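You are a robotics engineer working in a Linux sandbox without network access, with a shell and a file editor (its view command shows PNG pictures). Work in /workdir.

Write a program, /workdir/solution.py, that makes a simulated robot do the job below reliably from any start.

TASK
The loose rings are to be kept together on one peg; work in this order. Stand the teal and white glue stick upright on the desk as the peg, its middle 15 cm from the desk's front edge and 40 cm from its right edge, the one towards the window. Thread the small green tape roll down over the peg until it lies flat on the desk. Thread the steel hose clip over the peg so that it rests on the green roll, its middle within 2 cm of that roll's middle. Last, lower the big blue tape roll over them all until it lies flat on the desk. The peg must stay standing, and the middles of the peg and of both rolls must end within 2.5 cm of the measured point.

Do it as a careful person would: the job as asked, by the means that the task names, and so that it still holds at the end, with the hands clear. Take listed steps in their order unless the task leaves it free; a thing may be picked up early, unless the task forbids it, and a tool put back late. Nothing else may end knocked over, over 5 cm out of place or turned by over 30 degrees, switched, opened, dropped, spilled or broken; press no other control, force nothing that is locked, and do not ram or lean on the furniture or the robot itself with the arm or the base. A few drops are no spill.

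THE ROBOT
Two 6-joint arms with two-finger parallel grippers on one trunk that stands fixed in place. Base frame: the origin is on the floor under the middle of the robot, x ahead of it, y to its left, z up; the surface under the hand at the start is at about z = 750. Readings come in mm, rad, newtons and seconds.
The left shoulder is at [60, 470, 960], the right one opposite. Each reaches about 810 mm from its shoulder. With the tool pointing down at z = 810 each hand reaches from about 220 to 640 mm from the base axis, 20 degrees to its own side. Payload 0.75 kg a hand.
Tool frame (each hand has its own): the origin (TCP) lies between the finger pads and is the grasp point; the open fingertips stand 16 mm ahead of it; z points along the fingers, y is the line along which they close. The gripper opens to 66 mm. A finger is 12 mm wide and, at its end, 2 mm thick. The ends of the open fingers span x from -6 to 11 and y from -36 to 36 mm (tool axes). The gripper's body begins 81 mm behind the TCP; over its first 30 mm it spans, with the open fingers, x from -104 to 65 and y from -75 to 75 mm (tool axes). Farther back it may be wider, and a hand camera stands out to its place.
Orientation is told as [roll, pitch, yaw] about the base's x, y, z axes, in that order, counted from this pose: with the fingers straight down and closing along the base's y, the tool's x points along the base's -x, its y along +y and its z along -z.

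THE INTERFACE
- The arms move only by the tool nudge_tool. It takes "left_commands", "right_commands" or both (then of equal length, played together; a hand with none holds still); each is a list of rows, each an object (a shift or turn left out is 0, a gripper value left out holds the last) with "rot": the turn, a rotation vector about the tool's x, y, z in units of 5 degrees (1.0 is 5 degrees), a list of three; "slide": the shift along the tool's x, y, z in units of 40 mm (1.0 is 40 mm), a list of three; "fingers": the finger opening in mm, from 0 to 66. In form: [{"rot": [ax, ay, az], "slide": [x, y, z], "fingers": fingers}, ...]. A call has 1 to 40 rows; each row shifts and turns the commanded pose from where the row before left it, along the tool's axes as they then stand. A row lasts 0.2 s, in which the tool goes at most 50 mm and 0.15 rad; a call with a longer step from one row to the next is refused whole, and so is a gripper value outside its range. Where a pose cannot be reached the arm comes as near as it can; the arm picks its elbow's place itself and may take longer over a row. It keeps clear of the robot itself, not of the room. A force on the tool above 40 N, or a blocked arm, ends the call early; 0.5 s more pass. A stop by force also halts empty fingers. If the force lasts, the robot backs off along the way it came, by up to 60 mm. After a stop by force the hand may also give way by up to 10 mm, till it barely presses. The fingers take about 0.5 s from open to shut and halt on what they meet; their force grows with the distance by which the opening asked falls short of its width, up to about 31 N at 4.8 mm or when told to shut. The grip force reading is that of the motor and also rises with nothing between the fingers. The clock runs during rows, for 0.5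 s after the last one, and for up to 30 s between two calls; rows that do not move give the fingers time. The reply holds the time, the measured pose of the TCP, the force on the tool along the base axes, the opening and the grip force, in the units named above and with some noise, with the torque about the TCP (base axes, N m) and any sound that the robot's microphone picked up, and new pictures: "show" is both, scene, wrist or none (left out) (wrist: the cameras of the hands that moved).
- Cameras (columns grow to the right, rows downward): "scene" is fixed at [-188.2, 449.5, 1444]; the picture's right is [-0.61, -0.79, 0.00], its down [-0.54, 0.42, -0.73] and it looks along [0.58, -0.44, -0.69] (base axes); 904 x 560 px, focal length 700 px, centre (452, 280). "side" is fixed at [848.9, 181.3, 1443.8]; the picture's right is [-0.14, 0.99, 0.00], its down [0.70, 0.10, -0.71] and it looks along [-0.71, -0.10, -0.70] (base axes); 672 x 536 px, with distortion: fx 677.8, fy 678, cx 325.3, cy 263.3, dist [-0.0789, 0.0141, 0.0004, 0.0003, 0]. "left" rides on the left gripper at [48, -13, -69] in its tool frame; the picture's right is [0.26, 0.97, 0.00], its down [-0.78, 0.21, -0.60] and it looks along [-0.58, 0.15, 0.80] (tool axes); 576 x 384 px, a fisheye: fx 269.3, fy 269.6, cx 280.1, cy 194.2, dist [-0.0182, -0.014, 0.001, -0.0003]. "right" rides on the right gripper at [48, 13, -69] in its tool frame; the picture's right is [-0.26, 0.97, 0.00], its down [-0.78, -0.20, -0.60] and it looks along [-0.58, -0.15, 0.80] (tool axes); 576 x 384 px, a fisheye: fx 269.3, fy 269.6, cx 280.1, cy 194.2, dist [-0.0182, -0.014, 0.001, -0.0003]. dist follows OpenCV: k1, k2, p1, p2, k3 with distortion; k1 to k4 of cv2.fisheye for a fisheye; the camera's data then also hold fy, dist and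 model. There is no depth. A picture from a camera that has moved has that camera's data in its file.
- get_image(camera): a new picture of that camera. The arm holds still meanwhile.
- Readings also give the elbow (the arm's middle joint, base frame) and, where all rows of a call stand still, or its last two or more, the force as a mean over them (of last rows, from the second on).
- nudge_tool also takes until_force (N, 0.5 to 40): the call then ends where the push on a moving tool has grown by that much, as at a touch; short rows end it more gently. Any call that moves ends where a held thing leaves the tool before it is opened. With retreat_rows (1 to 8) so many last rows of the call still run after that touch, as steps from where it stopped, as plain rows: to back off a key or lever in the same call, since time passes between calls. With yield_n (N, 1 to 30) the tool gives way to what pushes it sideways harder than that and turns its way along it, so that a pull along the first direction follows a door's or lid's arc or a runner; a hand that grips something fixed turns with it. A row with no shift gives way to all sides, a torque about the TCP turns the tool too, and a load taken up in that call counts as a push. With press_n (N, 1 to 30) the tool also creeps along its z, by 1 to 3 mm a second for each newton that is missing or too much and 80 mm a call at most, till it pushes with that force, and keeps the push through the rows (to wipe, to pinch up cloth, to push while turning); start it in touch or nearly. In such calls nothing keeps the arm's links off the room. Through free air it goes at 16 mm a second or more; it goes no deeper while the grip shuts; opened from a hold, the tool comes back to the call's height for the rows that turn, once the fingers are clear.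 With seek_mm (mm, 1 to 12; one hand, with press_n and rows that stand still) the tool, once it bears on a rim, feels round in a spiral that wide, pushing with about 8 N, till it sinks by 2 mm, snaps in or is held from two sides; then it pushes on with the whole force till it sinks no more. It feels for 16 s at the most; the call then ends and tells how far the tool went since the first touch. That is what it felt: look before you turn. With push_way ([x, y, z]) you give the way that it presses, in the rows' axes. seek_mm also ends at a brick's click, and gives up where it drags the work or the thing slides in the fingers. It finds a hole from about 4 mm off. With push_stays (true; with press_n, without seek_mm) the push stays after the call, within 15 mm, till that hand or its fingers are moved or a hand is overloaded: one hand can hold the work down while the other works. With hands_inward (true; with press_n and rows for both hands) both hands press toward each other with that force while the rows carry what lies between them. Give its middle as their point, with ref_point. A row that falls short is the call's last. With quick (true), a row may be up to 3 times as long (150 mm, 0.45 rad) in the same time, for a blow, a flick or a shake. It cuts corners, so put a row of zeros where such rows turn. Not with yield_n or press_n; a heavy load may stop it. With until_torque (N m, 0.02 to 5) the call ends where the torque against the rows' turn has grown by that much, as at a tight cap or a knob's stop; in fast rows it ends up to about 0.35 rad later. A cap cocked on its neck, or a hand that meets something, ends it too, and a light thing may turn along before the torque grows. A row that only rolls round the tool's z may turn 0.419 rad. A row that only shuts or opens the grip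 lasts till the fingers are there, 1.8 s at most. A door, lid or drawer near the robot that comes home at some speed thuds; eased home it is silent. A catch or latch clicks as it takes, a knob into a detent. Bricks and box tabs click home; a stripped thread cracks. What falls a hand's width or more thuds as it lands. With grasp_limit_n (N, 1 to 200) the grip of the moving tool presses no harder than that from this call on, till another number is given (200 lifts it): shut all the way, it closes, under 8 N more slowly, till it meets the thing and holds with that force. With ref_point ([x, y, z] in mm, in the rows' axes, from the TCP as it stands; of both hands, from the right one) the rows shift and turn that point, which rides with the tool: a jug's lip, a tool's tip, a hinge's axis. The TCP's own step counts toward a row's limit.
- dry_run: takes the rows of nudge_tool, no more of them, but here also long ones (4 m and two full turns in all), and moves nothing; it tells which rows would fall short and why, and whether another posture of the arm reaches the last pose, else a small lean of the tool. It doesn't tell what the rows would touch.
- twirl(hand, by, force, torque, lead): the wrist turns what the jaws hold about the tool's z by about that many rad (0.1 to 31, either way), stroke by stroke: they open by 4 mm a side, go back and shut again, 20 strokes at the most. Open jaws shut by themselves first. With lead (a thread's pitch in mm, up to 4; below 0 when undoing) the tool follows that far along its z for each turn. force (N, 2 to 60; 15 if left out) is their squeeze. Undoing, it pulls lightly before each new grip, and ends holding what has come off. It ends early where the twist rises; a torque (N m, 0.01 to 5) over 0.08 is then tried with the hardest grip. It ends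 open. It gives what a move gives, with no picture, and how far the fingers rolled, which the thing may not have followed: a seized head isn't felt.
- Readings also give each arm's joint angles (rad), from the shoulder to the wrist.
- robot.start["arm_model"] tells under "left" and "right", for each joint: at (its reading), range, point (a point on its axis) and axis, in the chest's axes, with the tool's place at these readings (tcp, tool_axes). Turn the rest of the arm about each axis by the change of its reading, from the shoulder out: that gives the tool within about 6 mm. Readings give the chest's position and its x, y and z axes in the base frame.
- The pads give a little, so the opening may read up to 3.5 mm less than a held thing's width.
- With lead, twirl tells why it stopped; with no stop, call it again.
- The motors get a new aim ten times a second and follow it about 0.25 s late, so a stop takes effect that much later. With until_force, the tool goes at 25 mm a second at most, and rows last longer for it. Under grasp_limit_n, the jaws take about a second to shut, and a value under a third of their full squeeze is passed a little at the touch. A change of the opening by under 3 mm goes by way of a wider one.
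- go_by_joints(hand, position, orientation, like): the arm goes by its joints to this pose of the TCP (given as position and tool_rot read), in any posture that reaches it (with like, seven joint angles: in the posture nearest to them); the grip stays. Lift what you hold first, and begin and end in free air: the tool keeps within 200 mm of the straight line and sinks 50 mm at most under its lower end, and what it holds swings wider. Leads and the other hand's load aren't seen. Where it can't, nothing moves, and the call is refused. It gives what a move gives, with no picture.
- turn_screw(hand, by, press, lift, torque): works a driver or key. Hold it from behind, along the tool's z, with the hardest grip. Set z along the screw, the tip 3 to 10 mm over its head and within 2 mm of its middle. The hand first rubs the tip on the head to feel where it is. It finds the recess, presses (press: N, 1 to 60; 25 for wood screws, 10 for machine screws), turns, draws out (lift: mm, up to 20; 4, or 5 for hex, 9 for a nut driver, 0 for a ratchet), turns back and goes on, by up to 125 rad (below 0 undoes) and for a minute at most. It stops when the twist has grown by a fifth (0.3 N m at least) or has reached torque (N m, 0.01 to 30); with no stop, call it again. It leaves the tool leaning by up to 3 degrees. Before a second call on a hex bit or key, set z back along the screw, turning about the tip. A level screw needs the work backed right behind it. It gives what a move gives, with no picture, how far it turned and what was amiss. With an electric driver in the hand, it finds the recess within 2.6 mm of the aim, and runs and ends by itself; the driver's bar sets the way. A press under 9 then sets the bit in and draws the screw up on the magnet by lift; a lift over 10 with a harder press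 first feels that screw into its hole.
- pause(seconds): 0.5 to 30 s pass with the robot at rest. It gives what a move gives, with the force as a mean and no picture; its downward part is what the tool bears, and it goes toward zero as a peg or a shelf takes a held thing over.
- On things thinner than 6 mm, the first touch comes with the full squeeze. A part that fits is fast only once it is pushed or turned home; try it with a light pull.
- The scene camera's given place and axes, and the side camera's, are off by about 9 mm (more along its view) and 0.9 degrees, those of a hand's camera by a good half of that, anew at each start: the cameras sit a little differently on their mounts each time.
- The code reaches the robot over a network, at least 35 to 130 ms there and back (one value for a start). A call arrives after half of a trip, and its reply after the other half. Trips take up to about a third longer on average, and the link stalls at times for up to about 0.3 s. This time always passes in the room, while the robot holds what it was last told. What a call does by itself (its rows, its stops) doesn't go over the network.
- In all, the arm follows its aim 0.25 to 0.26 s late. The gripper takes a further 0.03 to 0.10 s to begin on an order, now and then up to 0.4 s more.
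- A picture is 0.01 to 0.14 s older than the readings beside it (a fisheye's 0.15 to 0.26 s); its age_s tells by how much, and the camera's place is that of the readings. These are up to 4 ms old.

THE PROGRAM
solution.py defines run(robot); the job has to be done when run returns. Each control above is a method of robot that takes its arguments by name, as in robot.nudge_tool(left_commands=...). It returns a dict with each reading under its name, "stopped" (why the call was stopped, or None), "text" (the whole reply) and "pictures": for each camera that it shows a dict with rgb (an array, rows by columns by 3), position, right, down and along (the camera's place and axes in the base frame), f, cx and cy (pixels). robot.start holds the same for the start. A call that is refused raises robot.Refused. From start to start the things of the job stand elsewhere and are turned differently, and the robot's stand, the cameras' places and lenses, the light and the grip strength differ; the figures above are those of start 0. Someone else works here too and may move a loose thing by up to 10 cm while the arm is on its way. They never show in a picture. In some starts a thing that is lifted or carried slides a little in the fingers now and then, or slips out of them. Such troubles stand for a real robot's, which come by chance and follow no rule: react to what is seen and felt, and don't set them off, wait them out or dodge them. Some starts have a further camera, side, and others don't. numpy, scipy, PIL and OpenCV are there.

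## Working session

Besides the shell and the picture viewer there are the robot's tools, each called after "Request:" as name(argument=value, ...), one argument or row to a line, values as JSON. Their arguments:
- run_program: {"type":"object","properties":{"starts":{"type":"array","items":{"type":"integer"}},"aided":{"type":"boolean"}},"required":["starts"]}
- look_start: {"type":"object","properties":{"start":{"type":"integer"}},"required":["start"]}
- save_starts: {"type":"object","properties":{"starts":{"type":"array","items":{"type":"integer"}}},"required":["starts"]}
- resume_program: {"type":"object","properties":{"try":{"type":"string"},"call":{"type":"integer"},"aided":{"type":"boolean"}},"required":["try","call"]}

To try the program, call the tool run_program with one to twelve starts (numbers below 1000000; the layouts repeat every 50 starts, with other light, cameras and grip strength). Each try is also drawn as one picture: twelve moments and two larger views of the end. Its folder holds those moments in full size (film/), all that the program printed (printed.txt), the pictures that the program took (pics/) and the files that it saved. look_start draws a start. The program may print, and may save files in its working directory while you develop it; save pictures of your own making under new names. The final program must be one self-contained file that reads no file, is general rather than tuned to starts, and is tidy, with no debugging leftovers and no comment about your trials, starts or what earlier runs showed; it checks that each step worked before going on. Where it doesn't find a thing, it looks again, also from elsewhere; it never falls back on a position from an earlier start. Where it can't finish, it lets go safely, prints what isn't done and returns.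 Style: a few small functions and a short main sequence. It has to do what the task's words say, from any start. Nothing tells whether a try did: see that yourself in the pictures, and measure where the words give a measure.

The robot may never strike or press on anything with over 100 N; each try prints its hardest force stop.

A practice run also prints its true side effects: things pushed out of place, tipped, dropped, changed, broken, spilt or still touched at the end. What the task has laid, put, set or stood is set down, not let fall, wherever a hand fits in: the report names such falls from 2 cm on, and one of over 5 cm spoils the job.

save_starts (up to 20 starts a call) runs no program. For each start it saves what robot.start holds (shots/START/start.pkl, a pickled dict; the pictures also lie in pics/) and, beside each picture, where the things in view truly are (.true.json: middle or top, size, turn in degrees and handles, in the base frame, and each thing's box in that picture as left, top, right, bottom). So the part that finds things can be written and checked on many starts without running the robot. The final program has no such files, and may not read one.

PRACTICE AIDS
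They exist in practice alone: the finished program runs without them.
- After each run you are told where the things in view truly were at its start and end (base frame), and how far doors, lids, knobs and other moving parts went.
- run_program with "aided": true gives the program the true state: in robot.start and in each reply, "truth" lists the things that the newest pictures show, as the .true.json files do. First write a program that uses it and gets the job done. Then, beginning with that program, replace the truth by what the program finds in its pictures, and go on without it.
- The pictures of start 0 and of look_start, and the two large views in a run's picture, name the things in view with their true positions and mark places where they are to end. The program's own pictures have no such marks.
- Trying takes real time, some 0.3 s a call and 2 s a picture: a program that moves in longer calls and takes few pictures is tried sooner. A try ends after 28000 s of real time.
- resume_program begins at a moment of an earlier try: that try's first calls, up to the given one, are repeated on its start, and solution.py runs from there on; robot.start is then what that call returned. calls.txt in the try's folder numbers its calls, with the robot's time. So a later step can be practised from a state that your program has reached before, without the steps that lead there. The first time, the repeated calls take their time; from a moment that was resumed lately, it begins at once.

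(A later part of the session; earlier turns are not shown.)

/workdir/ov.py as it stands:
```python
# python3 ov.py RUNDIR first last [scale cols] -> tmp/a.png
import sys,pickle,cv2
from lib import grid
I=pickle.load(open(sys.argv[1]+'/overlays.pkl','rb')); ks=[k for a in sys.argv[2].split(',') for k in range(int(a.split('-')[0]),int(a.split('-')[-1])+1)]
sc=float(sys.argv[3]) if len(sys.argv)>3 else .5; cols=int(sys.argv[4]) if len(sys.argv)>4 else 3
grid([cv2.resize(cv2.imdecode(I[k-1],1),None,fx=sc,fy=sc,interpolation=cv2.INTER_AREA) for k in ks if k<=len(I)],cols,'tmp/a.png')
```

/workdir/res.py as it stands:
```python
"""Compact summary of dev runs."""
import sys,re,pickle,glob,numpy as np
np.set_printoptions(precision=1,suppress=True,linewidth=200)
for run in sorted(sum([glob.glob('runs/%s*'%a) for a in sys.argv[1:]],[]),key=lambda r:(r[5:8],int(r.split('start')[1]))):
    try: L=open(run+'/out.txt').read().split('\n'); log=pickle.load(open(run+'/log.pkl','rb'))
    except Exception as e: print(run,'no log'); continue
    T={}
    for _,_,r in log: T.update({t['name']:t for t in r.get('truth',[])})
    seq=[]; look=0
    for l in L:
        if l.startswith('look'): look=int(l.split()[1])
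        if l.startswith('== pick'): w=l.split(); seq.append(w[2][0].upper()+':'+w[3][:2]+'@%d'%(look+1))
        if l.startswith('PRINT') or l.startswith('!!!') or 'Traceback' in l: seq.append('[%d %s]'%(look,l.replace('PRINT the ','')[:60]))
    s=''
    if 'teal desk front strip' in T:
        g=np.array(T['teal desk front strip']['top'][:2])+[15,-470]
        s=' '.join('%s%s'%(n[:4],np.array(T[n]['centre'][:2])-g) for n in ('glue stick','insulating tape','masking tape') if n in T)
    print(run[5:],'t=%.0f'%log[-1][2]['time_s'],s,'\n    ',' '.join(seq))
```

Request:
run_program(
  starts=[5,6,7,8,9,10,11,12,13,14],
  aided=true,
)

```text
start 5: the program ran to its end; ended at 388 s after 261 calls; force stops 0; side effects: none; picture: runs/014_start5/film.png
truly, at the start (base frame, mm): glue stick middle [441.0, 176.0, 798.0], turned -23.0 degrees; teal desk front strip top [385.0, 450.0, 750.0], turned -90.0 degrees; insulating tape middle [348.0, 126.0, 759.0], turned 79.0 degrees; hose clip middle [339.0, -183.0, 756.0], turned -135.0 degrees; masking tape middle [294.0, 309.0, 762.0], turned 7.0 degrees; speed dial middle [546.0, 296.0, 802.0], turned to 90.0 degrees (shut 0.0, open 180.0); mode dial middle [546.0, 231.0, 802.0], turned to 0.0 degrees (shut 0.0, open 60.0); rear belt selector middle [546.0, 362.0, 802.0], turned to 0.0 degrees (shut -45.0, open 45.0); emergency stop button middle [608.0, 229.0, 819.0], slid to 0.0 (shut 0.0, open 6.0); blue-spot cap middle [561.0, 133.0, 821.0], turned -90.0 degrees; front belt selector middle [546.0, 428.0, 802.0], turned to 0.0 degrees (shut -45.0, open 45.0); reset button middle [609.0, 280.0, 794.0], slid to -0.0 (shut 0.0, open 3.0); jog button middle [609.0, 315.0, 794.0], slid to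 -0.0 (shut 0.0, open 3.0); blue-topped cylinder middle [561.0, 133.0, 789.0], turned -90.0 degrees; green-spot cap middle [561.0, 61.0, 821.0], turned -40.0 degrees; yellow-spot cap middle [629.0, 133.0, 821.0], turned 10.0 degrees
truly, at the end (base frame, mm): glue stick middle [402.0, -17.0, 798.0], turned -74.0 degrees; teal desk front strip top [385.0, 450.0, 750.0], turned -90.0 degrees; insulating tape middle [400.0, -14.0, 759.0], turned 24.0 degrees; hose clip middle [396.0, -16.0, 775.0], turned -75.0 degrees; masking tape middle [403.0, -15.0, 762.0], turned 4.0 degrees; rear belt selector middle [546.0, 362.0, 802.0], turned to 0.0 degrees (shut -45.0, open 45.0); front belt selector middle [546.0, 428.0, 802.0], turned to 0.0 degrees (shut -45.0, open 45.0); speed dial middle [546.0, 296.0, 802.0], turned to 90.0 degrees (shut 0.0, open 180.0); mode dial middle [546.0, 231.0, 802.0], turned to 0.0 degrees (shut 0.0, open 60.0); power switch middle [609.0, 440.0, 796.0], turned to 11.0 degrees (shut -11.0, open 11.0); jog button middle [609.0, 315.0, 794.0], slid to -0.0 (shut 0.0, open 3.0); reset button middle [609.0, 280.0, 794.0], slid to -0.0 (shut 0.0, open 3.0); emergency stop button middle [608.0, 229.0, 819.0], slid to 0.0 (shut 0.0, open 6.0); speed table note middle [569.0, 529.0, 751.0]; blue-spot cap middle [561.0, 133.0, 821.0], turned -90.0 degrees; blue-topped cylinder middle [561.0, 133.0, 789.0], turned -90.0 degrees
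truly, parts that move: speed dial turns from 0 (shut) to 180 (open) degrees: 90 at the start, 90 to 90 on the way, 90 at the end; mode dial turns from 0 (shut) to 60 (open) degrees: 0 at the start, 0 to 0 on the way, 0 at the end; rear belt selector turns from -45 (shut) to 45 (open) degrees: 0 at the start, 0 to 0 on the way, 0 at the end; emergency stop button slides from 0 (shut) to 6 (open) mm: 0 at the start, 0 to 0 on the way, 0 at the end; front belt selector turns from -45 (shut) to 45 (open) degrees: 0 at the start, 0 to 0 on the way, 0 at the end; reset button slides from 0 (shut) to 3 (open) mm: -0 at the start, -0 to -0 on the way, -0 at the end; jog button slides from 0 (shut) to 3 (open) mm: -0 at the start, -0 to -0 on the way, -0 at the end; power switch turns from -11 (shut) to 11 (open) degrees: 11 at the start, 11 to 11 on the way, 11 at the end

start 6: the program ran to its end; ended at 469 s after 310 calls; force stops 0; side effects: none; picture: runs/014_start6/film.png
truly, at the start (base frame, mm): glue stick middle [527.0, -34.0, 798.0], turned 52.0 degrees; teal desk front strip top [435.0, 400.0, 750.0], turned -90.0 degrees; insulating tape middle [462.0, 54.0, 759.0], turned 146.0 degrees; hose clip middle [401.0, -209.0, 756.0], turned 172.0 degrees; masking tape middle [390.0, 325.0, 762.0], turned -23.0 degrees; mode dial middle [596.0, 181.0, 802.0], turned to 0.0 degrees (shut 0.0, open 60.0); speed dial middle [596.0, 246.0, 802.0], turned to 90.0 degrees (shut 0.0, open 180.0); blue-spot cap middle [611.0, 83.0, 821.0], turned -90.0 degrees; rear belt selector middle [596.0, 312.0, 802.0], turned to 0.0 degrees (shut -45.0, open 45.0); green-spot cap middle [611.0, 11.0, 821.0], turned -40.0 degrees; blue-topped cylinder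 middle [611.0, 83.0, 789.0], turned -90.0 degrees; emergency stop button middle [658.0, 179.0, 819.0], slid to 0.0 (shut 0.0, open 6.0); front belt selector middle [596.0, 378.0, 802.0], turned to 0.0 degrees (shut -45.0, open 45.0); pass bin middle [645.0, -105.0, 775.0], turned -90.0 degrees; reset button middle [659.0, 230.0, 794.0], slid to -0.0 (shut 0.0, open 3.0); green-topped cylinder middle [611.0, 11.0, 789.0], turned -40.0 degrees
truly, at the end (base frame, mm): glue stick middle [451.0, -65.0, 798.0], turned 82.0 degrees; teal desk front strip top [435.0, 400.0, 750.0], turned -90.0 degrees; insulating tape middle [455.0, -64.0, 759.0], turned 98.0 degrees; hose clip middle [456.0, -60.0, 775.0], turned 160.0 degrees; masking tape middle [452.0, -63.0, 762.0], turned -69.0 degrees; front belt selector middle [596.0, 378.0, 802.0], turned to 0.0 degrees (shut -45.0, open 45.0); rear belt selector middle [596.0, 312.0, 802.0], turned to 0.0 degrees (shut -45.0, open 45.0); speed dial middle [596.0, 246.0, 802.0], turned to 90.0 degrees (shut 0.0, open 180.0); mode dial middle [596.0, 181.0, 802.0], turned to 0.0 degrees (shut 0.0, open 60.0); power switch middle [659.0, 390.0, 796.0], turned to 11.0 degrees (shut -11.0, open 11.0); speed table note middle [619.0, 479.0, 751.0]; jog button middle [659.0, 265.0, 794.0], slid to -0.0 (shut 0.0, open 3.0); reject bin middle [645.0, -235.0, 775.0], turned -90.0 degrees; reset button middle [659.0, 230.0, 794.0], slid to -0.0 (shut 0.0, open 3.0); emergency stop button middle [658.0, 179.0, 819.0], slid to 0.0 (shut 0.0, open 6.0)
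truly, parts that move: mode dial turns from 0 (shut) to 60 (open) degrees: 0 at the start, 0 to 0 on the way, 0 at the end; speed dial turns from 0 (shut) to 180 (open) degrees: 90 at the start, 90 to 90 on the way, 90 at the end; rear belt selector turns from -45 (shut) to 45 (open) degrees: 0 at the start, 0 to 0 on the way, 0 at the end; emergency stop button slides from 0 (shut) to 6 (open) mm: 0 at the start, 0 to 0 on the way, 0 at the end; front belt selector turns from -45 (shut) to 45 (open) degrees: 0 at the start, 0 to 0 on the way, 0 at the end; reset button slides from 0 (shut) to 3 (open) mm: -0 at the start, -0 to -0 on the way, -0 at the end; power switch turns from -11 (shut) to 11 (open) degrees: 11 at the start, 11 to 11 on the way, 11 at the end; jog button slides from 0 (shut) to 3 (open) mm: -0 at the start, -0 to -0 on the way, -0 at the end
the green tape roll lies otherwise than planned
the hose clip lies otherwise than planned

start 7: the program ran to its end; ended at 436 s after 217 calls; force stops 0; side effects: none; picture: runs/014_start7/film.png
truly, at the start (base frame, mm): glue stick middle [537.0, -4.0, 798.0], turned -101.0 degrees; teal desk front strip top [435.0, 400.0, 750.0], turned -90.0 degrees; insulating tape middle [349.0, 171.0, 759.0], turned 149.0 degrees; hose clip middle [466.0, -220.0, 756.0], turned -24.0 degrees; masking tape middle [427.0, 312.0, 762.0], turned 80.0 degrees; speed dial middle [596.0, 246.0, 802.0], turned to 90.0 degrees (shut 0.0, open 180.0); mode dial middle [596.0, 181.0, 802.0], turned to 0.0 degrees (shut 0.0, open 60.0); rear belt selector middle [596.0, 312.0, 802.0], turned to 0.0 degrees (shut -45.0, open 45.0); blue-spot cap middle [611.0, 83.0, 821.0], turned -90.0 degrees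; emergency stop button middle [658.0, 179.0, 819.0], slid to 0.0 (shut 0.0, open 6.0); front belt selector middle [596.0, 378.0, 802.0], turned to 0.0 degrees (shut -45.0, open 45.0); blue-topped cylinder middle [611.0, 83.0, 789.0], turned -90.0 degrees; reset button middle [659.0, 230.0, 794.0], slid to -0.0 (shut 0.0, open 3.0); jog button middle [659.0, 265.0, 794.0], slid to -0.0 (shut 0.0, open 3.0); green-spot cap middle [611.0, 11.0, 821.0], turned -40.0 degrees; yellow-spot cap middle [679.0, 83.0, 821.0], turned 10.0 degrees
truly, at the end (base frame, mm): glue stick middle [537.0, -4.0, 798.0], turned -101.0 degrees; teal desk front strip top [435.0, 400.0, 750.0], turned -90.0 degrees; insulating tape middle [349.0, 171.0, 759.0], turned 149.0 degrees; hose clip middle [466.0, -220.0, 756.0], turned -24.0 degrees; masking tape middle [427.0, 312.0, 762.0], turned 80.0 degrees; front belt selector middle [596.0, 378.0, 802.0], turned to 0.0 degrees (shut -45.0, open 45.0); rear belt selector middle [596.0, 312.0, 802.0], turned to 0.0 degrees (shut -45.0, open 45.0); speed dial middle [596.0, 246.0, 802.0], turned to 90.0 degrees (shut 0.0, open 180.0); mode dial middle [596.0, 181.0, 802.0], turned to 0.0 degrees (shut 0.0, open 60.0); power switch middle [659.0, 390.0, 796.0], turned to 11.0 degrees (shut -11.0, open 11.0); speed table note middle [619.0, 479.0, 751.0]; jog button middle [659.0, 265.0, 794.0], slid to -0.0 (shut 0.0, open 3.0); reject bin middle [645.0, -235.0, 775.0], turned -90.0 degrees; reset button middle [659.0, 230.0, 794.0], slid to -0.0 (shut 0.0, open 3.0); emergency stop button middle [658.0, 179.0, 819.0], slid to 0.0 (shut 0.0, open 6.0)
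truly, parts that move: speed dial turns from 0 (shut) to 180 (open) degrees: 90 at the start, 90 to 90 on the way, 90 at the end; mode dial turns from 0 (shut) to 60 (open) degrees: 0 at the start, 0 to 0 on the way, 0 at the end; rear belt selector turns from -45 (shut) to 45 (open) degrees: 0 at the start, 0 to 0 on the way, 0 at the end; emergency stop button slides from 0 (shut) to 6 (open) mm: 0 at the start, 0 to 0 on the way, 0 at the end; front belt selector turns from -45 (shut) to 45 (open) degrees: 0 at the start, 0 to 0 on the way, 0 at the end; reset button slides from 0 (shut) to 3 (open) mm: -0 at the start, -0 to -0 on the way, -0 at the end; jog button slides from 0 (shut) to 3 (open) mm: -0 at the start, -0 to -0 on the way, -0 at the end; power switch turns from -11 (shut) to 11 (open) degrees: 11 at the start, 11 to 11 on the way, 11 at the end
the glue stick is not where it was
the glue stick is not where it was
the glue stick is not where it was
the glue stick is not where it was
the glue stick is not where it was
the glue stick is not where it was
the glue stick is not where it was
the glue stick is not where it was
the glue stick is not where it was
the glue stick is not where it was
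the glue stick is not where it was
the glue stick is not where it was
the glue stick is not where it was
the glue stick is not where it was
the glue stick is not where it was
the glue stick is not where it was
the glue stick is not where it was
the glue stick is not where it was
the glue stick is not where it was
the glue stick is not where it was

start 8: the program ran to its end; ended at 371 s after 237 calls; force stops 0; side effects: none; picture: runs/014_start8/film.png
truly, at the start (base frame, mm): glue stick middle [457.0, -32.0, 798.0], turned -65.0 degrees; teal desk front strip top [385.0, 350.0, 750.0], turned -90.0 degrees; insulating tape middle [314.0, 128.0, 759.0], turned 57.0 degrees; hose clip middle [422.0, -314.0, 756.0], turned -71.0 degrees; masking tape middle [419.0, 263.0, 762.0], turned -60.0 degrees; green-spot cap middle [561.0, -39.0, 821.0], turned -40.0 degrees; blue-spot cap middle [561.0, 33.0, 821.0], turned -90.0 degrees; mode dial middle [546.0, 131.0, 802.0], turned to 0.0 degrees (shut 0.0, open 60.0); green-topped cylinder middle [561.0, -39.0, 789.0], turned -40.0 degrees; pass bin middle [595.0, -155.0, 775.0], turned -90.0 degrees; speed dial middle [546.0, 196.0, 802.0], turned to 90.0 degrees (shut 0.0, open 180.0); reject bin middle [595.0, -285.0, 775.0], turned -90.0 degrees; blue-topped cylinder middle [561.0, 33.0, 789.0], turned -90.0 degrees; orange-spot cap middle [629.0, -39.0, 821.0], turned 60.0 degrees; emergency stop button middle [608.0, 129.0, 819.0], slid to 0.0 (shut 0.0, open 6.0); rear belt selector middle [546.0, 262.0, 802.0], turned to 0.0 degrees (shut -45.0, open 45.0)
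truly, at the end (base frame, mm): glue stick middle [404.0, -117.0, 798.0], turned -46.0 degrees; teal desk front strip top [385.0, 350.0, 750.0], turned -90.0 degrees; insulating tape middle [405.0, -116.0, 759.0], turned -32.0 degrees; hose clip middle [400.0, -121.0, 775.0], turned -54.0 degrees; masking tape middle [406.0, -115.0, 762.0], turned -176.0 degrees; front belt selector middle [546.0, 328.0, 802.0], turned to 0.0 degrees (shut -45.0, open 45.0); rear belt selector middle [546.0, 262.0, 802.0], turned to 0.0 degrees (shut -45.0, open 45.0); speed dial middle [546.0, 196.0, 802.0], turned to 90.0 degrees (shut 0.0, open 180.0); speed table note middle [569.0, 429.0, 751.0]; power switch middle [609.0, 340.0, 796.0], turned to 11.0 degrees (shut -11.0, open 11.0); reject bin middle [595.0, -285.0, 775.0], turned -90.0 degrees; mode dial middle [546.0, 131.0, 802.0], turned to 0.0 degrees (shut 0.0, open 60.0); jog button middle [609.0, 215.0, 794.0], slid to -0.0 (shut 0.0, open 3.0); reset button middle [609.0, 180.0, 794.0], slid to -0.0 (shut 0.0, open 3.0); sensor lead middle [634.0, 522.0, 759.0]; pass bin middle [595.0, -155.0, 775.0], turned -90.0 degrees
truly, parts that move: mode dial turns from 0 (shut) to 60 (open) degrees: 0 at the start, 0 to 0 on the way, 0 at the end; speed dial turns from 0 (shut) to 180 (open) degrees: 90 at the start, 90 to 90 on the way, 90 at the end; emergency stop button slides from 0 (shut) to 6 (open) mm: 0 at the start, 0 to 0 on the way, 0 at the end; rear belt selector turns from -45 (shut) to 45 (open) degrees: 0 at the start, 0 to 0 on the way, 0 at the end; front belt selector turns from -45 (shut) to 45 (open) degrees: 0 at the start, 0 to 0 on the way, 0 at the end; power switch turns from -11 (shut) to 11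 (open) degrees: 11 at the start, 11 to 11 on the way, 11 at the end; jog button slides from 0 (shut) to 3 (open) mm: -0 at the start, -0 to -0 on the way, -0 at the end; reset button slides from 0 (shut) to 3 (open) mm: -0 at the start, -0 to -0 on the way, -0 at the end
the hose clip is not where it was

start 9: the program ran to its end; ended at 345 s after 236 calls; force stops 0; side effects: none; picture: runs/014_start9/film.png
truly, at the start (base frame, mm): glue stick middle [469.0, -89.0, 798.0], turned 35.0 degrees; teal desk front strip top [385.0, 350.0, 750.0], turned -90.0 degrees; insulating tape middle [350.0, -45.0, 759.0], turned -157.0 degrees; hose clip middle [312.0, -241.0, 756.0], turned -63.0 degrees; masking tape middle [370.0, 276.0, 762.0], turned -89.0 degrees; green-spot cap middle [561.0, -39.0, 821.0], turned -40.0 degrees; blue-spot cap middle [561.0, 33.0, 821.0], turned -90.0 degrees; mode dial middle [546.0, 131.0, 802.0], turned to 0.0 degrees (shut 0.0, open 60.0); green-topped cylinder middle [561.0, -39.0, 789.0], turned -40.0 degrees; speed dial middle [546.0, 196.0, 802.0], turned to 90.0 degrees (shut 0.0, open 180.0); blue-topped cylinder middle [561.0, 33.0, 789.0], turned -90.0 degrees; pass bin middle [595.0, -155.0, 775.0], turned -90.0 degrees; orange-spot cap middle [629.0, -39.0, 821.0], turned 60.0 degrees; emergency stop button middle [608.0, 129.0, 819.0], slid to 0.0 (shut 0.0, open 6.0); rear belt selector middle [546.0, 262.0, 802.0], turned to 0.0 degrees (shut -45.0, open 45.0); reject bin middle [595.0, -285.0, 775.0], turned -90.0 degrees
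truly, at the end (base frame, mm): glue stick middle [402.0, -114.0, 798.0], turned 75.0 degrees; teal desk front strip top [385.0, 350.0, 750.0], turned -90.0 degrees; insulating tape middle [404.0, -113.0, 759.0], turned -156.0 degrees; hose clip middle [396.0, -116.0, 775.0], turned -82.0 degrees; masking tape middle [403.0, -111.0, 762.0], turned 166.0 degrees; front belt selector middle [546.0, 328.0, 802.0], turned to 0.0 degrees (shut -45.0, open 45.0); rear belt selector middle [546.0, 262.0, 802.0], turned to 0.0 degrees (shut -45.0, open 45.0); speed table note middle [569.0, 429.0, 751.0]; speed dial middle [546.0, 196.0, 802.0], turned to 90.0 degrees (shut 0.0, open 180.0); power switch middle [609.0, 340.0, 796.0], turned to 11.0 degrees (shut -11.0, open 11.0); reject bin middle [595.0, -285.0, 775.0], turned -90.0 degrees; mode dial middle [546.0, 131.0, 802.0], turned to 0.0 degrees (shut 0.0, open 60.0); jog button middle [609.0, 215.0, 794.0], slid to -0.0 (shut 0.0, open 3.0); front drive wheel middle [641.0, 534.0, 801.0], turned to 0.0 degrees (shut 0.0, open 360.0); reset button middle [609.0, 180.0, 794.0], slid to -0.0 (shut 0.0, open 3.0); pass bin middle [595.0, -155.0, 775.0], turned -90.0 degrees
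truly, parts that move: mode dial turns from 0 (shut) to 60 (open) degrees: 0 at the start, 0 to 0 on the way, 0 at the end; speed dial turns from 0 (shut) to 180 (open) degrees: 90 at the start, 90 to 90 on the way, 90 at the end; emergency stop button slides from 0 (shut) to 6 (open) mm: 0 at the start, 0 to 0 on the way, 0 at the end; rear belt selector turns from -45 (shut) to 45 (open) degrees: 0 at the start, 0 to 0 on the way, 0 at the end; front belt selector turns from -45 (shut) to 45 (open) degrees: 0 at the start, 0 to 0 on the way, 0 at the end; power switch turns from -11 (shut) to 11 (open) degrees: 11 at the start, 11 to 11 on the way, 11 at the end; jog button slides from 0 (shut) to 3 (open) mm: -0 at the start, -0 to -0 on the way, -0 at the end; reset button slides from 0 (shut) to 3 (open) mm: -0 at the start, -0 to -0 on the way, -0 at the end
the hose clip lies otherwise than planned
the hose clip lies otherwise than planned

start 10: the program ran to its end; ended at 330 s after 220 calls; force stops 0; side effects: none; picture: runs/014_start10/film.png
truly, at the start (base frame, mm): glue stick middle [452.0, 29.0, 798.0], turned -167.0 degrees; teal desk front strip top [385.0, 400.0, 750.0], turned -90.0 degrees; insulating tape middle [377.0, 22.0, 759.0], turned 156.0 degrees; hose clip middle [466.0, -173.0, 756.0], turned -3.0 degrees; masking tape middle [379.0, 197.0, 762.0], turned 10.0 degrees; blue-spot cap middle [561.0, 83.0, 821.0], turned -90.0 degrees; green-spot cap middle [561.0, 11.0, 821.0], turned -40.0 degrees; mode dial middle [546.0, 181.0, 802.0], turned to 0.0 degrees (shut 0.0, open 60.0); blue-topped cylinder middle [561.0, 83.0, 789.0], turned -90.0 degrees; green-topped cylinder middle [561.0, 11.0, 789.0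], turned -40.0 degrees; pass bin middle [595.0, -105.0, 775.0], turned -90.0 degrees; speed dial middle [546.0, 246.0, 802.0], turned to 90.0 degrees (shut 0.0, open 180.0); reject bin middle [595.0, -235.0, 775.0], turned -90.0 degrees; emergency stop button middle [608.0, 179.0, 819.0], slid to 0.0 (shut 0.0, open 6.0); orange-spot cap middle [629.0, 11.0, 821.0], turned 60.0 degrees; yellow-spot cap middle [629.0, 83.0, 821.0], turned 10.0 degrees
truly, at the end (base frame, mm): glue stick middle [401.0, -65.0, 798.0], turned -146.0 degrees; teal desk front strip top [385.0, 400.0, 750.0], turned -90.0 degrees; insulating tape middle [404.0, -65.0, 759.0], turned 114.0 degrees; hose clip middle [400.0, -69.0, 775.0], turned -52.0 degrees; masking tape middle [405.0, -62.0, 762.0], turned -74.0 degrees; front belt selector middle [546.0, 378.0, 802.0], turned to 0.0 degrees (shut -45.0, open 45.0); rear belt selector middle [546.0, 312.0, 802.0], turned to 0.0 degrees (shut -45.0, open 45.0); speed dial middle [546.0, 246.0, 802.0], turned to 90.0 degrees (shut 0.0, open 180.0); power switch middle [609.0, 390.0, 796.0], turned to 11.0 degrees (shut -11.0, open 11.0); mode dial middle [546.0, 181.0, 802.0], turned to 0.0 degrees (shut 0.0, open 60.0); speed table note middle [569.0, 479.0, 751.0]; jog button middle [609.0, 265.0, 794.0], slid to -0.0 (shut 0.0, open 3.0); reset button middle [609.0, 230.0, 794.0], slid to -0.0 (shut 0.0, open 3.0); reject bin middle [595.0, -235.0, 775.0], turned -90.0 degrees; emergency stop button middle [608.0, 179.0, 819.0], slid to 0.0 (shut 0.0, open 6.0); blue-spot cap middle [561.0, 83.0, 821.0], turned -90.0 degrees
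truly, parts that move: mode dial turns from 0 (shut) to 60 (open) degrees: 0 at the start, 0 to 0 on the way, 0 at the end; speed dial turns from 0 (shut) to 180 (open) degrees: 90 at the start, 90 to 90 on the way, 90 at the end; emergency stop button slides from 0 (shut) to 6 (open) mm: 0 at the start, 0 to 0 on the way, 0 at the end; front belt selector turns from -45 (shut) to 45 (open) degrees: 0 at the start, 0 to 0 on the way, 0 at the end; rear belt selector turns from -45 (shut) to 45 (open) degrees: 0 at the start, 0 to 0 on the way, 0 at the end; power switch turns from -11 (shut) to 11 (open) degrees: 11 at the start, 11 to 11 on the way, 11 at the end; jog button slides from 0 (shut) to 3 (open) mm: -0 at the start, -0 to -0 on the way, -0 at the end; reset button slides from 0 (shut) to 3 (open) mm: -0 at the start, -0 to -0 on the way, -0 at the end

start 11: the program ran to its end; ended at 390 s after 265 calls; force stops 0; side effects: none; picture: runs/014_start11/film.png
truly, at the start (base frame, mm): glue stick middle [451.0, -20.0, 798.0], turned 46.0 degrees; teal desk front strip top [385.0, 400.0, 750.0], turned -90.0 degrees; insulating tape middle [357.0, 54.0, 759.0], turned 121.0 degrees; hose clip middle [356.0, -202.0, 756.0], turned 53.0 degrees; masking tape middle [313.0, 293.0, 762.0], turned -24.0 degrees; reject bin middle [595.0, -235.0, 775.0], turned -90.0 degrees; pass bin middle [595.0, -105.0, 775.0], turned -90.0 degrees; green-spot cap middle [561.0, 11.0, 821.0], turned -40.0 degrees; green-topped cylinder middle [561.0, 11.0, 789.0], turned -40.0 degrees; mode dial middle [546.0, 181.0, 802.0], turned to 0.0 degrees (shut 0.0, open 60.0); blue-spot cap middle [561.0, 83.0, 821.0], turned -90.0 degrees; speed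 dial middle [546.0, 246.0, 802.0], turned to 90.0 degrees (shut 0.0, open 180.0); orange-spot cap middle [629.0, 11.0, 821.0], turned 60.0 degrees; blue-topped cylinder middle [561.0, 83.0, 789.0], turned -90.0 degrees; rear belt selector middle [546.0, 312.0, 802.0], turned to 0.0 degrees (shut -45.0, open 45.0); orange-topped cylinder middle [629.0, 11.0, 789.0], turned 60.0 degrees
truly, at the end (base frame, mm): glue stick middle [403.0, -69.0, 798.0], turned 56.0 degrees; teal desk front strip top [385.0, 400.0, 750.0], turned -90.0 degrees; insulating tape middle [405.0, -70.0, 759.0], turned 87.0 degrees; hose clip middle [409.0, -68.0, 775.0], turned 110.0 degrees; masking tape middle [404.0, -66.0, 762.0], turned -115.0 degrees; front belt selector middle [546.0, 378.0, 802.0], turned to 0.0 degrees (shut -45.0, open 45.0); rear belt selector middle [546.0, 312.0, 802.0], turned to 0.0 degrees (shut -45.0, open 45.0); speed dial middle [546.0, 246.0, 802.0], turned to 90.0 degrees (shut 0.0, open 180.0); power switch middle [609.0, 390.0, 796.0], turned to 11.0 degrees (shut -11.0, open 11.0); mode dial middle [546.0, 181.0, 802.0], turned to 0.0 degrees (shut 0.0, open 60.0); speed table note middle [569.0, 479.0, 751.0]; jog button middle [609.0, 265.0, 794.0], slid to -0.0 (shut 0.0, open 3.0); reject bin middle [595.0, -235.0, 775.0], turned -90.0 degrees; reset button middle [609.0, 230.0, 794.0], slid to -0.0 (shut 0.0, open 3.0); emergency stop button middle [608.0, 179.0, 819.0], slid to 0.0 (shut 0.0, open 6.0); blue-spot cap middle [561.0, 83.0, 821.0], turned -90.0 degrees
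truly, parts that move: mode dial turns from 0 (shut) to 60 (open) degrees: 0 at the start, 0 to 0 on the way, 0 at the end; speed dial turns from 0 (shut) to 180 (open) degrees: 90 at the start, 90 to 90 on the way, 90 at the end; rear belt selector turns from -45 (shut) to 45 (open) degrees: 0 at the start, 0 to 0 on the way, 0 at the end; front belt selector turns from -45 (shut) to 45 (open) degrees: 0 at the start, 0 to 0 on the way, 0 at the end; power switch turns from -11 (shut) to 11 (open) degrees: 11 at the start, 11 to 11 on the way, 11 at the end; jog button slides from 0 (shut) to 3 (open) mm: -0 at the start, -0 to -0 on the way, -0 at the end; reset button slides from 0 (shut) to 3 (open) mm: -0 at the start, -0 to -0 on the way, -0 at the end; emergency stop button slides from 0 (shut) to 6 (open) mm: 0 at the start, 0 to 0 on the way, 0 at the end
the blue tape roll lies otherwise than planned
the blue tape roll slipped out of the fingers

start 12: the program ran to its end; ended at 352 s after 233 calls; force stops 0; side effects: none; picture: runs/014_start12/film.png
truly, at the start (base frame, mm): glue stick middle [465.0, 26.0, 798.0], turned 105.0 degrees; teal desk front strip top [385.0, 400.0, 750.0], turned -90.0 degrees; insulating tape middle [334.0, 81.0, 759.0], turned 59.0 degrees; hose clip middle [331.0, -163.0, 756.0], turned 67.0 degrees; masking tape middle [369.0, 359.0, 762.0], turned -40.0 degrees; speed dial middle [546.0, 246.0, 802.0], turned to 90.0 degrees (shut 0.0, open 180.0); rear belt selector middle [546.0, 312.0, 802.0], turned to 0.0 degrees (shut -45.0, open 45.0); mode dial middle [546.0, 181.0, 802.0], turned to 0.0 degrees (shut 0.0, open 60.0); front belt selector middle [546.0, 378.0, 802.0], turned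 to 0.0 degrees (shut -45.0, open 45.0); emergency stop button middle [608.0, 179.0, 819.0], slid to 0.0 (shut 0.0, open 6.0); jog button middle [609.0, 265.0, 794.0], slid to -0.0 (shut 0.0, open 3.0); reset button middle [609.0, 230.0, 794.0], slid to -0.0 (shut 0.0, open 3.0); blue-spot cap middle [561.0, 83.0, 821.0], turned -90.0 degrees; power switch middle [609.0, 390.0, 796.0], turned to 11.0 degrees (shut -11.0, open 11.0); blue-topped cylinder middle [561.0, 83.0, 789.0], turned -90.0 degrees; yellow-spot cap middle [629.0, 83.0, 821.0], turned 10.0 degrees
truly, at the end (base frame, mm): glue stick middle [403.0, -66.0, 798.0], turned 96.0 degrees; teal desk front strip top [385.0, 400.0, 750.0], turned -90.0 degrees; insulating tape middle [404.0, -66.0, 759.0], turned 30.0 degrees; hose clip middle [408.0, -65.0, 775.0], turned 107.0 degrees; masking tape middle [404.0, -65.0, 762.0], turned -145.0 degrees; front belt selector middle [546.0, 378.0, 802.0], turned to 0.0 degrees (shut -45.0, open 45.0); rear belt selector middle [546.0, 312.0, 802.0], turned to 0.0 degrees (shut -45.0, open 45.0); speed dial middle [546.0, 246.0, 802.0], turned to 90.0 degrees (shut 0.0, open 180.0); power switch middle [609.0, 390.0, 796.0], turned to 11.0 degrees (shut -11.0, open 11.0); mode dial middle [546.0, 181.0, 802.0], turned to 0.0 degrees (shut 0.0, open 60.0); speed table note middle [569.0, 479.0, 751.0]; jog button middle [609.0, 265.0, 794.0], slid to -0.0 (shut 0.0, open 3.0); reject bin middle [595.0, -235.0, 775.0], turned -90.0 degrees; reset button middle [609.0, 230.0, 794.0], slid to -0.0 (shut 0.0, open 3.0); emergency stop button middle [608.0, 179.0, 819.0], slid to 0.0 (shut 0.0, open 6.0); blue-spot cap middle [561.0, 83.0, 821.0], turned -90.0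 degrees
truly, parts that move: speed dial turns from 0 (shut) to 180 (open) degrees: 90 at the start, 90 to 90 on the way, 90 at the end; rear belt selector turns from -45 (shut) to 45 (open) degrees: 0 at the start, 0 to 0 on the way, 0 at the end; mode dial turns from 0 (shut) to 60 (open) degrees: 0 at the start, 0 to 0 on the way, 0 at the end; front belt selector turns from -45 (shut) to 45 (open) degrees: 0 at the start, 0 to 0 on the way, 0 at the end; emergency stop button slides from 0 (shut) to 6 (open) mm: 0 at the start, 0 to 0 on the way, 0 at the end; jog button slides from 0 (shut) to 3 (open) mm: -0 at the start, -0 to -0 on the way, -0 at the end; reset button slides from 0 (shut) to 3 (open) mm: -0 at the start, -0 to -0 on the way, -0 at the end; power switch turns from -11 (shut) to 11 (open) degrees: 11 at the start, 11 to 11 on the way, 11 at the end
the hose clip is not where it was

start 13: the program ran to its end; ended at 374 s after 255 calls; force stops 0; side effects: none; picture: runs/014_start13/film.png
truly, at the start (base frame, mm): glue stick middle [486.0, 139.0, 798.0], turned -11.0 degrees; teal desk front strip top [385.0, 400.0, 750.0], turned -90.0 degrees; insulating tape middle [442.0, 42.0, 759.0], turned 3.0 degrees; hose clip middle [340.0, -151.0, 756.0], turned -95.0 degrees; masking tape middle [309.0, 163.0, 762.0], turned -110.0 degrees; mode dial middle [546.0, 181.0, 802.0], turned to 0.0 degrees (shut 0.0, open 60.0); blue-spot cap middle [561.0, 83.0, 821.0], turned -90.0 degrees; speed dial middle [546.0, 246.0, 802.0], turned to 90.0 degrees (shut 0.0, open 180.0); blue-topped cylinder middle [561.0, 83.0, 789.0], turned -90.0 degrees; green-spot cap middle [561.0, 11.0, 821.0], turned -40.0 degrees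; emergency stop button middle [608.0, 179.0, 819.0], slid to 0.0 (shut 0.0, open 6.0); rear belt selector middle [546.0, 312.0, 802.0], turned to 0.0 degrees (shut -45.0, open 45.0); green-topped cylinder middle [561.0, 11.0, 789.0], turned -40.0 degrees; yellow-spot cap middle [629.0, 83.0, 821.0], turned 10.0 degrees; reset button middle [609.0, 230.0, 794.0], slid to -0.0 (shut 0.0, open 3.0); jog button middle [609.0, 265.0, 794.0], slid to -0.0 (shut 0.0, open 3.0)
truly, at the end (base frame, mm): glue stick middle [402.0, -67.0, 798.0], turned -79.0 degrees; teal desk front strip top [385.0, 400.0, 750.0], turned -90.0 degrees; insulating tape middle [400.0, -66.0, 759.0], turned -47.0 degrees; hose clip middle [397.0, -65.0, 775.0], turned -57.0 degrees; masking tape middle [403.0, -68.0, 762.0], turned -105.0 degrees; front belt selector middle [546.0, 378.0, 802.0], turned to 0.0 degrees (shut -45.0, open 45.0); rear belt selector middle [546.0, 312.0, 802.0], turned to 0.0 degrees (shut -45.0, open 45.0); speed dial middle [546.0, 246.0, 802.0], turned to 90.0 degrees (shut 0.0, open 180.0); power switch middle [609.0, 390.0, 796.0], turned to 11.0 degrees (shut -11.0, open 11.0); mode dial middle [546.0, 181.0, 802.0], turned to 0.0 degrees (shut 0.0, open 60.0); speed table note middle [569.0, 479.0, 751.0]; jog button middle [609.0, 265.0, 794.0], slid to -0.0 (shut 0.0, open 3.0); reject bin middle [595.0, -235.0, 775.0], turned -90.0 degrees; reset button middle [609.0, 230.0, 794.0], slid to -0.0 (shut 0.0, open 3.0); emergency stop button middle [608.0, 179.0, 819.0], slid to 0.0 (shut 0.0, open 6.0); blue-spot cap middle [561.0, 83.0, 821.0], turned -90.0 degrees
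truly, parts that move: mode dial turns from 0 (shut) to 60 (open) degrees: 0 at the start, 0 to 0 on the way, 0 at the end; speed dial turns from 0 (shut) to 180 (open) degrees: 90 at the start, 90 to 90 on the way, 90 at the end; emergency stop button slides from 0 (shut) to 6 (open) mm: 0 at the start, 0 to 0 on the way, 0 at the end; rear belt selector turns from -45 (shut) to 45 (open) degrees: 0 at the start, 0 to 0 on the way, 0 at the end; reset button slides from 0 (shut) to 3 (open) mm: -0 at the start, -0 to -0 on the way, -0 at the end; jog button slides from 0 (shut) to 3 (open) mm: -0 at the start, -0 to -0 on the way, -0 at the end; front belt selector turns from -45 (shut) to 45 (open) degrees: 0 at the start, 0 to 0 on the way, 0 at the end; power switch turns from -11 (shut) to 11 (open) degrees: 11 at the start, 11 to 11 on the way, 11 at the end
the blue tape roll slipped out of the fingers

start 14: the program ran to its end; ended at 364 s after 236 calls; force stops 0; side effects: none; picture: runs/014_start14/film.png
truly, at the start (base frame, mm): glue stick middle [474.0, 3.0, 798.0], turned -65.0 degrees; teal desk front strip top [385.0, 350.0, 750.0], turned -90.0 degrees; insulating tape middle [352.0, -44.0, 759.0], turned -176.0 degrees; hose clip middle [461.0, -246.0, 756.0], turned -14.0 degrees; masking tape middle [417.0, 258.0, 762.0], turned -137.0 degrees; reject bin middle [595.0, -285.0, 775.0], turned -90.0 degrees; pass bin middle [595.0, -155.0, 775.0], turned -90.0 degrees; green-spot cap middle [561.0, -39.0, 821.0], turned -40.0 degrees; mode dial middle [546.0, 131.0, 802.0], turned to 0.0 degrees (shut 0.0, open 60.0); blue-spot cap middle [561.0, 33.0, 821.0], turned -90.0 degrees; speed dial middle [546.0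, 196.0, 802.0], turned to 90.0 degrees (shut 0.0, open 180.0); green-topped cylinder middle [561.0, -39.0, 789.0], turned -40.0 degrees; blue-topped cylinder middle [561.0, 33.0, 789.0], turned -90.0 degrees; emergency stop button middle [608.0, 129.0, 819.0], slid to 0.0 (shut 0.0, open 6.0); orange-spot cap middle [629.0, -39.0, 821.0], turned 60.0 degrees; rear belt selector middle [546.0, 262.0, 802.0], turned to 0.0 degrees (shut -45.0, open 45.0)
truly, at the end (base frame, mm): glue stick middle [404.0, -114.0, 798.0], turned -16.0 degrees; teal desk front strip top [385.0, 350.0, 750.0], turned -90.0 degrees; insulating tape middle [401.0, -113.0, 759.0], turned -179.0 degrees; hose clip middle [402.0, -117.0, 775.0], turned -27.0 degrees; masking tape middle [403.0, -115.0, 762.0], turned -178.0 degrees; front belt selector middle [546.0, 328.0, 802.0], turned to 0.0 degrees (shut -45.0, open 45.0); rear belt selector middle [546.0, 262.0, 802.0], turned to 0.0 degrees (shut -45.0, open 45.0); speed dial middle [546.0, 196.0, 802.0], turned to 90.0 degrees (shut 0.0, open 180.0); speed table note middle [569.0, 429.0, 751.0]; power switch middle [609.0, 340.0, 796.0], turned to 11.0 degrees (shut -11.0, open 11.0); reject bin middle [595.0, -285.0, 775.0], turned -90.0 degrees; mode dial middle [546.0, 131.0, 802.0], turned to 0.0 degrees (shut 0.0, open 60.0); jog button middle [609.0, 215.0, 794.0], slid to -0.0 (shut 0.0, open 3.0); reset button middle [609.0, 180.0, 794.0], slid to -0.0 (shut 0.0, open 3.0); front drive wheel middle [641.0, 534.0, 801.0], turned to 0.0 degrees (shut 0.0, open 360.0); emergency stop button middle [608.0, 129.0, 819.0], slid to 0.0 (shut 0.0, open 6.0)
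truly, parts that move: mode dial turns from 0 (shut) to 60 (open) degrees: 0 at the start, 0 to 0 on the way, 0 at the end; speed dial turns from 0 (shut) to 180 (open) degrees: 90 at the start, 90 to 90 on the way, 90 at the end; emergency stop button slides from 0 (shut) to 6 (open) mm: 0 at the start, 0 to 0 on the way, 0 at the end; rear belt selector turns from -45 (shut) to 45 (open) degrees: 0 at the start, 0 to 0 on the way, 0 at the end; front belt selector turns from -45 (shut) to 45 (open) degrees: 0 at the start, 0 to 0 on the way, 0 at the end; power switch turns from -11 (shut) to 11 (open) degrees: 11 at the start, 11 to 11 on the way, 11 at the end; jog button slides from 0 (shut) to 3 (open) mm: -0 at the start, -0 to -0 on the way, -0 at the end; reset button slides from 0 (shut) to 3 (open) mm: -0 at the start, -0 to -0 on the way, -0 at the end
the blue tape roll lies otherwise than planned
```

```bash
cd /workdir && python3 res.py 013 014
```

```text
013_start2 t=395 glue[1. 0.] insu[2. 1.] mask[2. 3.] 
     L:gl@7 R:gl@22 R:gr@37 R:ho@54 L:bl@70 [72 blue tape roll lies otherwise than planned] L:bl@73 R:bl@90
014_start5 t=388 glue[2. 3.] insu[0. 6.] mask[3. 5.] 
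     L:gl@9 R:gl@24 R:gr@39 R:ho@56 L:bl@72 R:bl@89
014_start6 t=469 glue[1. 5.] insu[5. 6.] mask[2. 7.] 
     R:gl@6 R:gr@21 [23 green tape roll lies otherwise than planned] L:gr@24 R:gr@41 R:ho@58 [58 hose clip lies otherwise than planned] R:ho@59 L:bl@75 R:bl@92
014_start7 t=436 glue[87. 66.] insu[-101.  241.] mask[-23. 382.] 
     L:gl@7 [7 glue stick is not where it was] R:gl@9 [9 glue stick is not where it was] R:gl@11 [11 glue stick is not where it was] R:gl@14 [14 glue stick is not where it was] R:gl@17 [17 glue stick is not where it was] R:gl@25 [25 glue stick is not where it was] R:gl@27 [27 glue stick is not where it was] R:gl@30 [30 glue stick is not where it was] R:gl@38 [38 glue stick is not where it was] R:gl@46 [46 glue stick is not where it was] R:gl@48 [48 glue stick is not where it was] R:gl@50 [50 glue stick is not where it was] R:gl@52 [52 glue stick is not where it was] R:gl@60 [60 glue stick is not where it was] R:gl@68 [68 glue stick is not where it was] R:gl@70 [70 glue stick is not where it was] R:gl@73 [73 glue stick is not where it was] L:gl@78 [78 glue stick is not where it was] R:gl@86 [86 glue stick is not where it was] R:gl@89 [89 glue stick is not where it was]
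014_start8 t=371 glue[4. 3.] insu[5. 4.] mask[6. 5.] 
     R:gl@6 R:gr@21 R:ho@38 [40 hose clip is not where it was] R:ho@42 L:bl@58 R:bl@75
014_start9 t=345 glue[2. 6.] insu[4. 7.] mask[3. 9.] 
     R:gl@6 R:gr@21 R:ho@38 [40 hose clip lies otherwise than planned] R:ho@41 [41 hose clip lies otherwise than planned] R:ho@42 L:bl@58 R:bl@75
014_start10 t=330 glue[1. 5.] insu[4. 5.] mask[5. 8.] 
     R:gl@7 R:gr@22 R:ho@39 L:bl@55 R:bl@72
014_start11 t=390 glue[3. 1.] insu[5. 0.] mask[4. 4.] 
     R:gl@9 R:gr@24 R:ho@41 L:bl@57 [59 blue tape roll lies otherwise than planned] L:bl@60 R:bl@77 [82 !!! stopped stopped in row 12 (right hand): the held thing l] [82 blue tape roll slipped out of the fingers] R:bl@85
014_start12 t=352 glue[3. 4.] insu[4. 4.] mask[4. 5.] 
     R:gl@6 R:gr@21 R:ho@38 [38 hose clip is not where it was] R:ho@41 L:bl@57 R:bl@74
014_start13 t=374 glue[2. 3.] insu[0. 4.] mask[3. 2.] 
     L:gl@7 R:gl@22 R:gr@37 R:ho@54 R:bl@70 [76 !!! stopped stopped in row 9 (right hand): the held thing le] [76 blue tape roll slipped out of the fingers] R:bl@81
014_start14 t=364 glue[4. 6.] insu[1. 7.] mask[3. 5.] 
     R:gl@7 R:gr@22 R:ho@39 L:bl@56 R:bl@73 [75 blue tape roll lies otherwise than planned] R:bl@76
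```

```bash
cd /workdir
sed -n 1,75p runs/014_start7/out.txt | cut -c1-170; python3 ov.py runs/014_start7 4-9 0.45 3
```

```text
    glide left [300. 380. 980.] yaw -20 lean 0 err [ 1.  -2.4  2.4] t=3
    glide right [ 350. -330.  920.] yaw -70 lean 0 err [-0.2  2.2  0. ] t=7
look 1 right [ 349.8 -327.8  920. ] ['desk']
    best finger 0.85 [ 0.6  3.  -6.5] 8788 0.5s
    fit finger vis 1.00 match 1.00 shift [-0.3  0.5  1. ] [-0.   0.2 -0.1]
    best desk   0.69 [ 298.2 -468.7  750. ] 2992 0.2s
    fit desk   vis 0.38 match 1.00 shift [-5.8  8.2 -1.7] [ 0.7  0.2 -3.3]
    seen desk err[ 0.   3.7 -0. ] | offsets [ 0.3 -0.   0.  -0.9  0.1 -2.1]
    glide right [ 340. -400.  920.] yaw -50 lean 0 err [-0.1 -0.1  0.6] t=10
look 2 right [ 339.9 -400.1  920.6] []
    fit desk   vis 0.32 match 1.00 shift [-0.1 -1.  -0.9] [ 0.1 -0.   0. ]
    seen desk err[-0.5  2.  -0. ] | offsets [ 0.3 -0.2 -0.  -1.   0.3 -2.1]
    glide right [ 330. -300.  900.] yaw 45 lean 0 err [ 0.2  0.2 -1.8] t=16
look 3 right [ 330.2 -299.8  898.2] ['blue ', 'green', 'glue ', 'hose ']
    fit desk   vis 0.40 match 1.00 shift [-0.  -1.1 -0.1] [-0.2 -0.2  0.1]
    best blue t 0.03 [ 553.9 -307.7  750. ] 25437 0.2s
    best green  0.13 [ 523.9 -273.7  750. ] 25437 1.2s
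    best glue s 0.57 [ 303.9 -333.7  750. ] 25437 0.7s
    fit glue s vis 1.00 match 0.52 shift [ 1.6 -0.6  0.1] [ 0.4 -0.2  0.4]
    best hose c 0.56 [ 471.9 -213.7  750. ] 25437 0.8s
    fit hose c vis 1.00 match 0.86 shift [-1.9 -0.7  1.7] [ 0.1 -0.1 -0.1]
    seen desk err[ 0.9  2.  -0. ]; hose  err[2.4 1.6 0. ] | offsets [ 0.3  0.2 -0.3 -0.9  0.4 -2.3]
    glide right [ 330. -130.  900.] yaw 50 lean 0 err [-0.  -0.5 -0.3] t=22
look 4 right [ 330.  -130.5  899.7] ['blue ', 'green', 'glue ']
    fit desk   vis 0.14 match 1.00 shift [-2.1  0.   0.4] [-0.1  0.   0.1]
    fit hose c vis 1.00 match 0.98 shift [-3.9 -0.6  0. ] [-0.2  0.1 -0.2]
    best blue t 0.03 [ 552.5 -170.9  750. ] 21207 0.1s
    best green  0.15 [ 522.5 -236.9  750. ] 23470 1.0s
    best glue s 0.52 [ 298.5 -166.9  750. ] 24446 0.6s
    fit glue s vis 1.00 match 0.57 shift [ 0.6  0.  -0.4] [ -1.    0.2 -13.5]
    seen hose  err[0.8 0.2 0. ] | offsets [ 0.1 -0.  -0.1 -1.   0.2 -2.6]
    glide right [ 300. -380.  980.] yaw 20 lean 0 err [-0.8 -0.4  1.9] t=29
    glide left [320. 330. 900.] yaw -10 lean 0 err [-2.1  4.5 -4.5] t=30
look 5 left [317.9 334.5 895.5] ['blue ', 'green', 'glue ']
    best finger 0.85 [-5.   6.8  0.1] 8788 0.5s
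    fit finger vis 1.00 match 0.99 shift [-0.3  0.1 -0.9] [-0.1 -0.1  0.2]
    fit desk   vis 0.33 match 1.00 shift [ 1.5 -0.4  1. ] [-0.1 -0.2  0. ]
    best blue t 0.74 [429.2 316.3 750. ] 23945 0.2s
    fit blue t vis 0.96 match 0.98 shift [-0.7  0.4  1.3] [ 1.2 -0.7  0.5]
    best green  0.62 [348.1 169.6 750. ] 19304 0.7s
    fit green  vis 0.75 match 0.83 shift [-0.9 -0.1  0.1] [0.  0.1 0.3]
    best glue s 0.49 [330.2 201.6 750. ] 20345 0.5s
    fit glue s vis 0.82 match 0.35 shift [-1.3 -1.1  0.1] [-0.   0.2  0. ]
    seen desk err[ 0.8  1.6 -0. ]; blue  err[-1.7 -2.1  0. ]; green err[-1.5 -1.6  0. ] | offsets [ 0.   0.1  0.   1.5 -0.  -0.8]
    glide left [315.2 330.2 900. ] yaw -10 lean -2 err [ 1.3 -1.2  3.9] t=34
    glide left [330. 220. 900.] yaw -45 lean 0 err [-0.9  1.5 -3.6] t=37
look 6 left [329.1 221.5 896.4] ['glue ']
    fit desk   vis 0.21 match 1.00 shift [-3.6 -2.8  0.8] [-0.1  0.1 -0.2]
    fit green  vis 0.95 match 0.95 shift [ 0.6 -0.5  0.5] [-0.  -0.1  0.5]
    fit blue t vis 0.88 match 0.96 shift [0.  0.6 0.4] [ 0.3 -0.   0.3]
    best glue s 0.63 [293.5 247.1 750. ] 20653 0.6s
    fit glue s vis 1.00 match 0.63 shift [-1.2 -1.5  0. ] [-0.  -0.   2.4]
    seen desk err[ 0.6  1.3 -0. ]; green err[-0.3 -0.8 -0. ]; blue  err[-0.3 -1.2  0. ]; glue  err[-244.6  249.6    0. ] | offsets [-0.4  0.2 -0.   1.6 -0.1 -1.2]
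== pick left glue stick [293.  244.6 832.7] yaw -58 lean 15 call 15
    glide left [283.4 259.8 900. ] yaw -58 lean 15 err [ 1.5 -0.4  5.2] t=41
    fingers 66 -> 66.0
look 7 left [284.5 259.8 905. ] ['glue ']
    fit desk   vis 0.14 match 1.00 shift [-0.5  0.3 -0.7] [0. 0. 0.]
    fit glue s vis 1.00 match 0.24 shift [ 0.3 -0.5 -0.3] [ 0.1 -0.3 -0.7]
    fit green  vis 0.71 match 0.88 shift [-0.2  1.3 -0.4] [-0.   0.1  0.3]
    fit blue t vis 1.00 match 0.99 shift [0.6 0.6 0.2] [ 0.2 -0.2  1. ]
    best glue s 0.44 [323.3 197.  750. ] 12401 0.2s
    fit glue s vis 1.00 match 0.33 shift [-0.5  2.5  0.2] [-0.   0.1 -0. ]
    seen green err[-0.6 -0.9 -0. ]; blue  err[-0.4 -0.9  0. ] | offsets [-0.2  0.3 -0.3  1.6  0.1 -1. ]
PRINT the glue stick is not where it was
    glide left [300. 380. 980.] yaw -20 lean 0 err [-1.2 -2.8 -0.9] t=45
    glide right [ 330. -300.  900.] yaw 45 lean 0 err [-2.2  0.2 -3.2] t=47
look 8 right [ 327.8 -299.8  896.8] ['glue ']
    fit desk   vis 0.40 match 1.00 shift [ 1.2 -0.3  0.3] [ 0.1 -0.2 -0. ]
    fit hose c vis 1.00 match 0.96 shift [0.9 0.2 0.5] [ 0.  0. -0.]
    best glue s 0.58 [ 297.1 -317.9  750. ] 24913 0.7s
    fit glue s vis 1.00 match 0.64 shift [-1.8 -7.2 -0.4] [-0.7 -0.2 -3.6]
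    seen desk err[ 0.8  1.3 -0. ]; hose  err[0.9 0.9 0. ]; glue  err[-242.  -320.5   -0. ] | offsets [-0.1 -0.1  0.1 -0.6  0.1 -3.2]
== pick right glue stick [ 296.3 -324.3  832.7] yaw 6 lean 15 call 21
    glide right [ 278.3 -326.3  900. ] yaw 6 lean 15 err [ 2.4 -0.4  4.1] t=52
```

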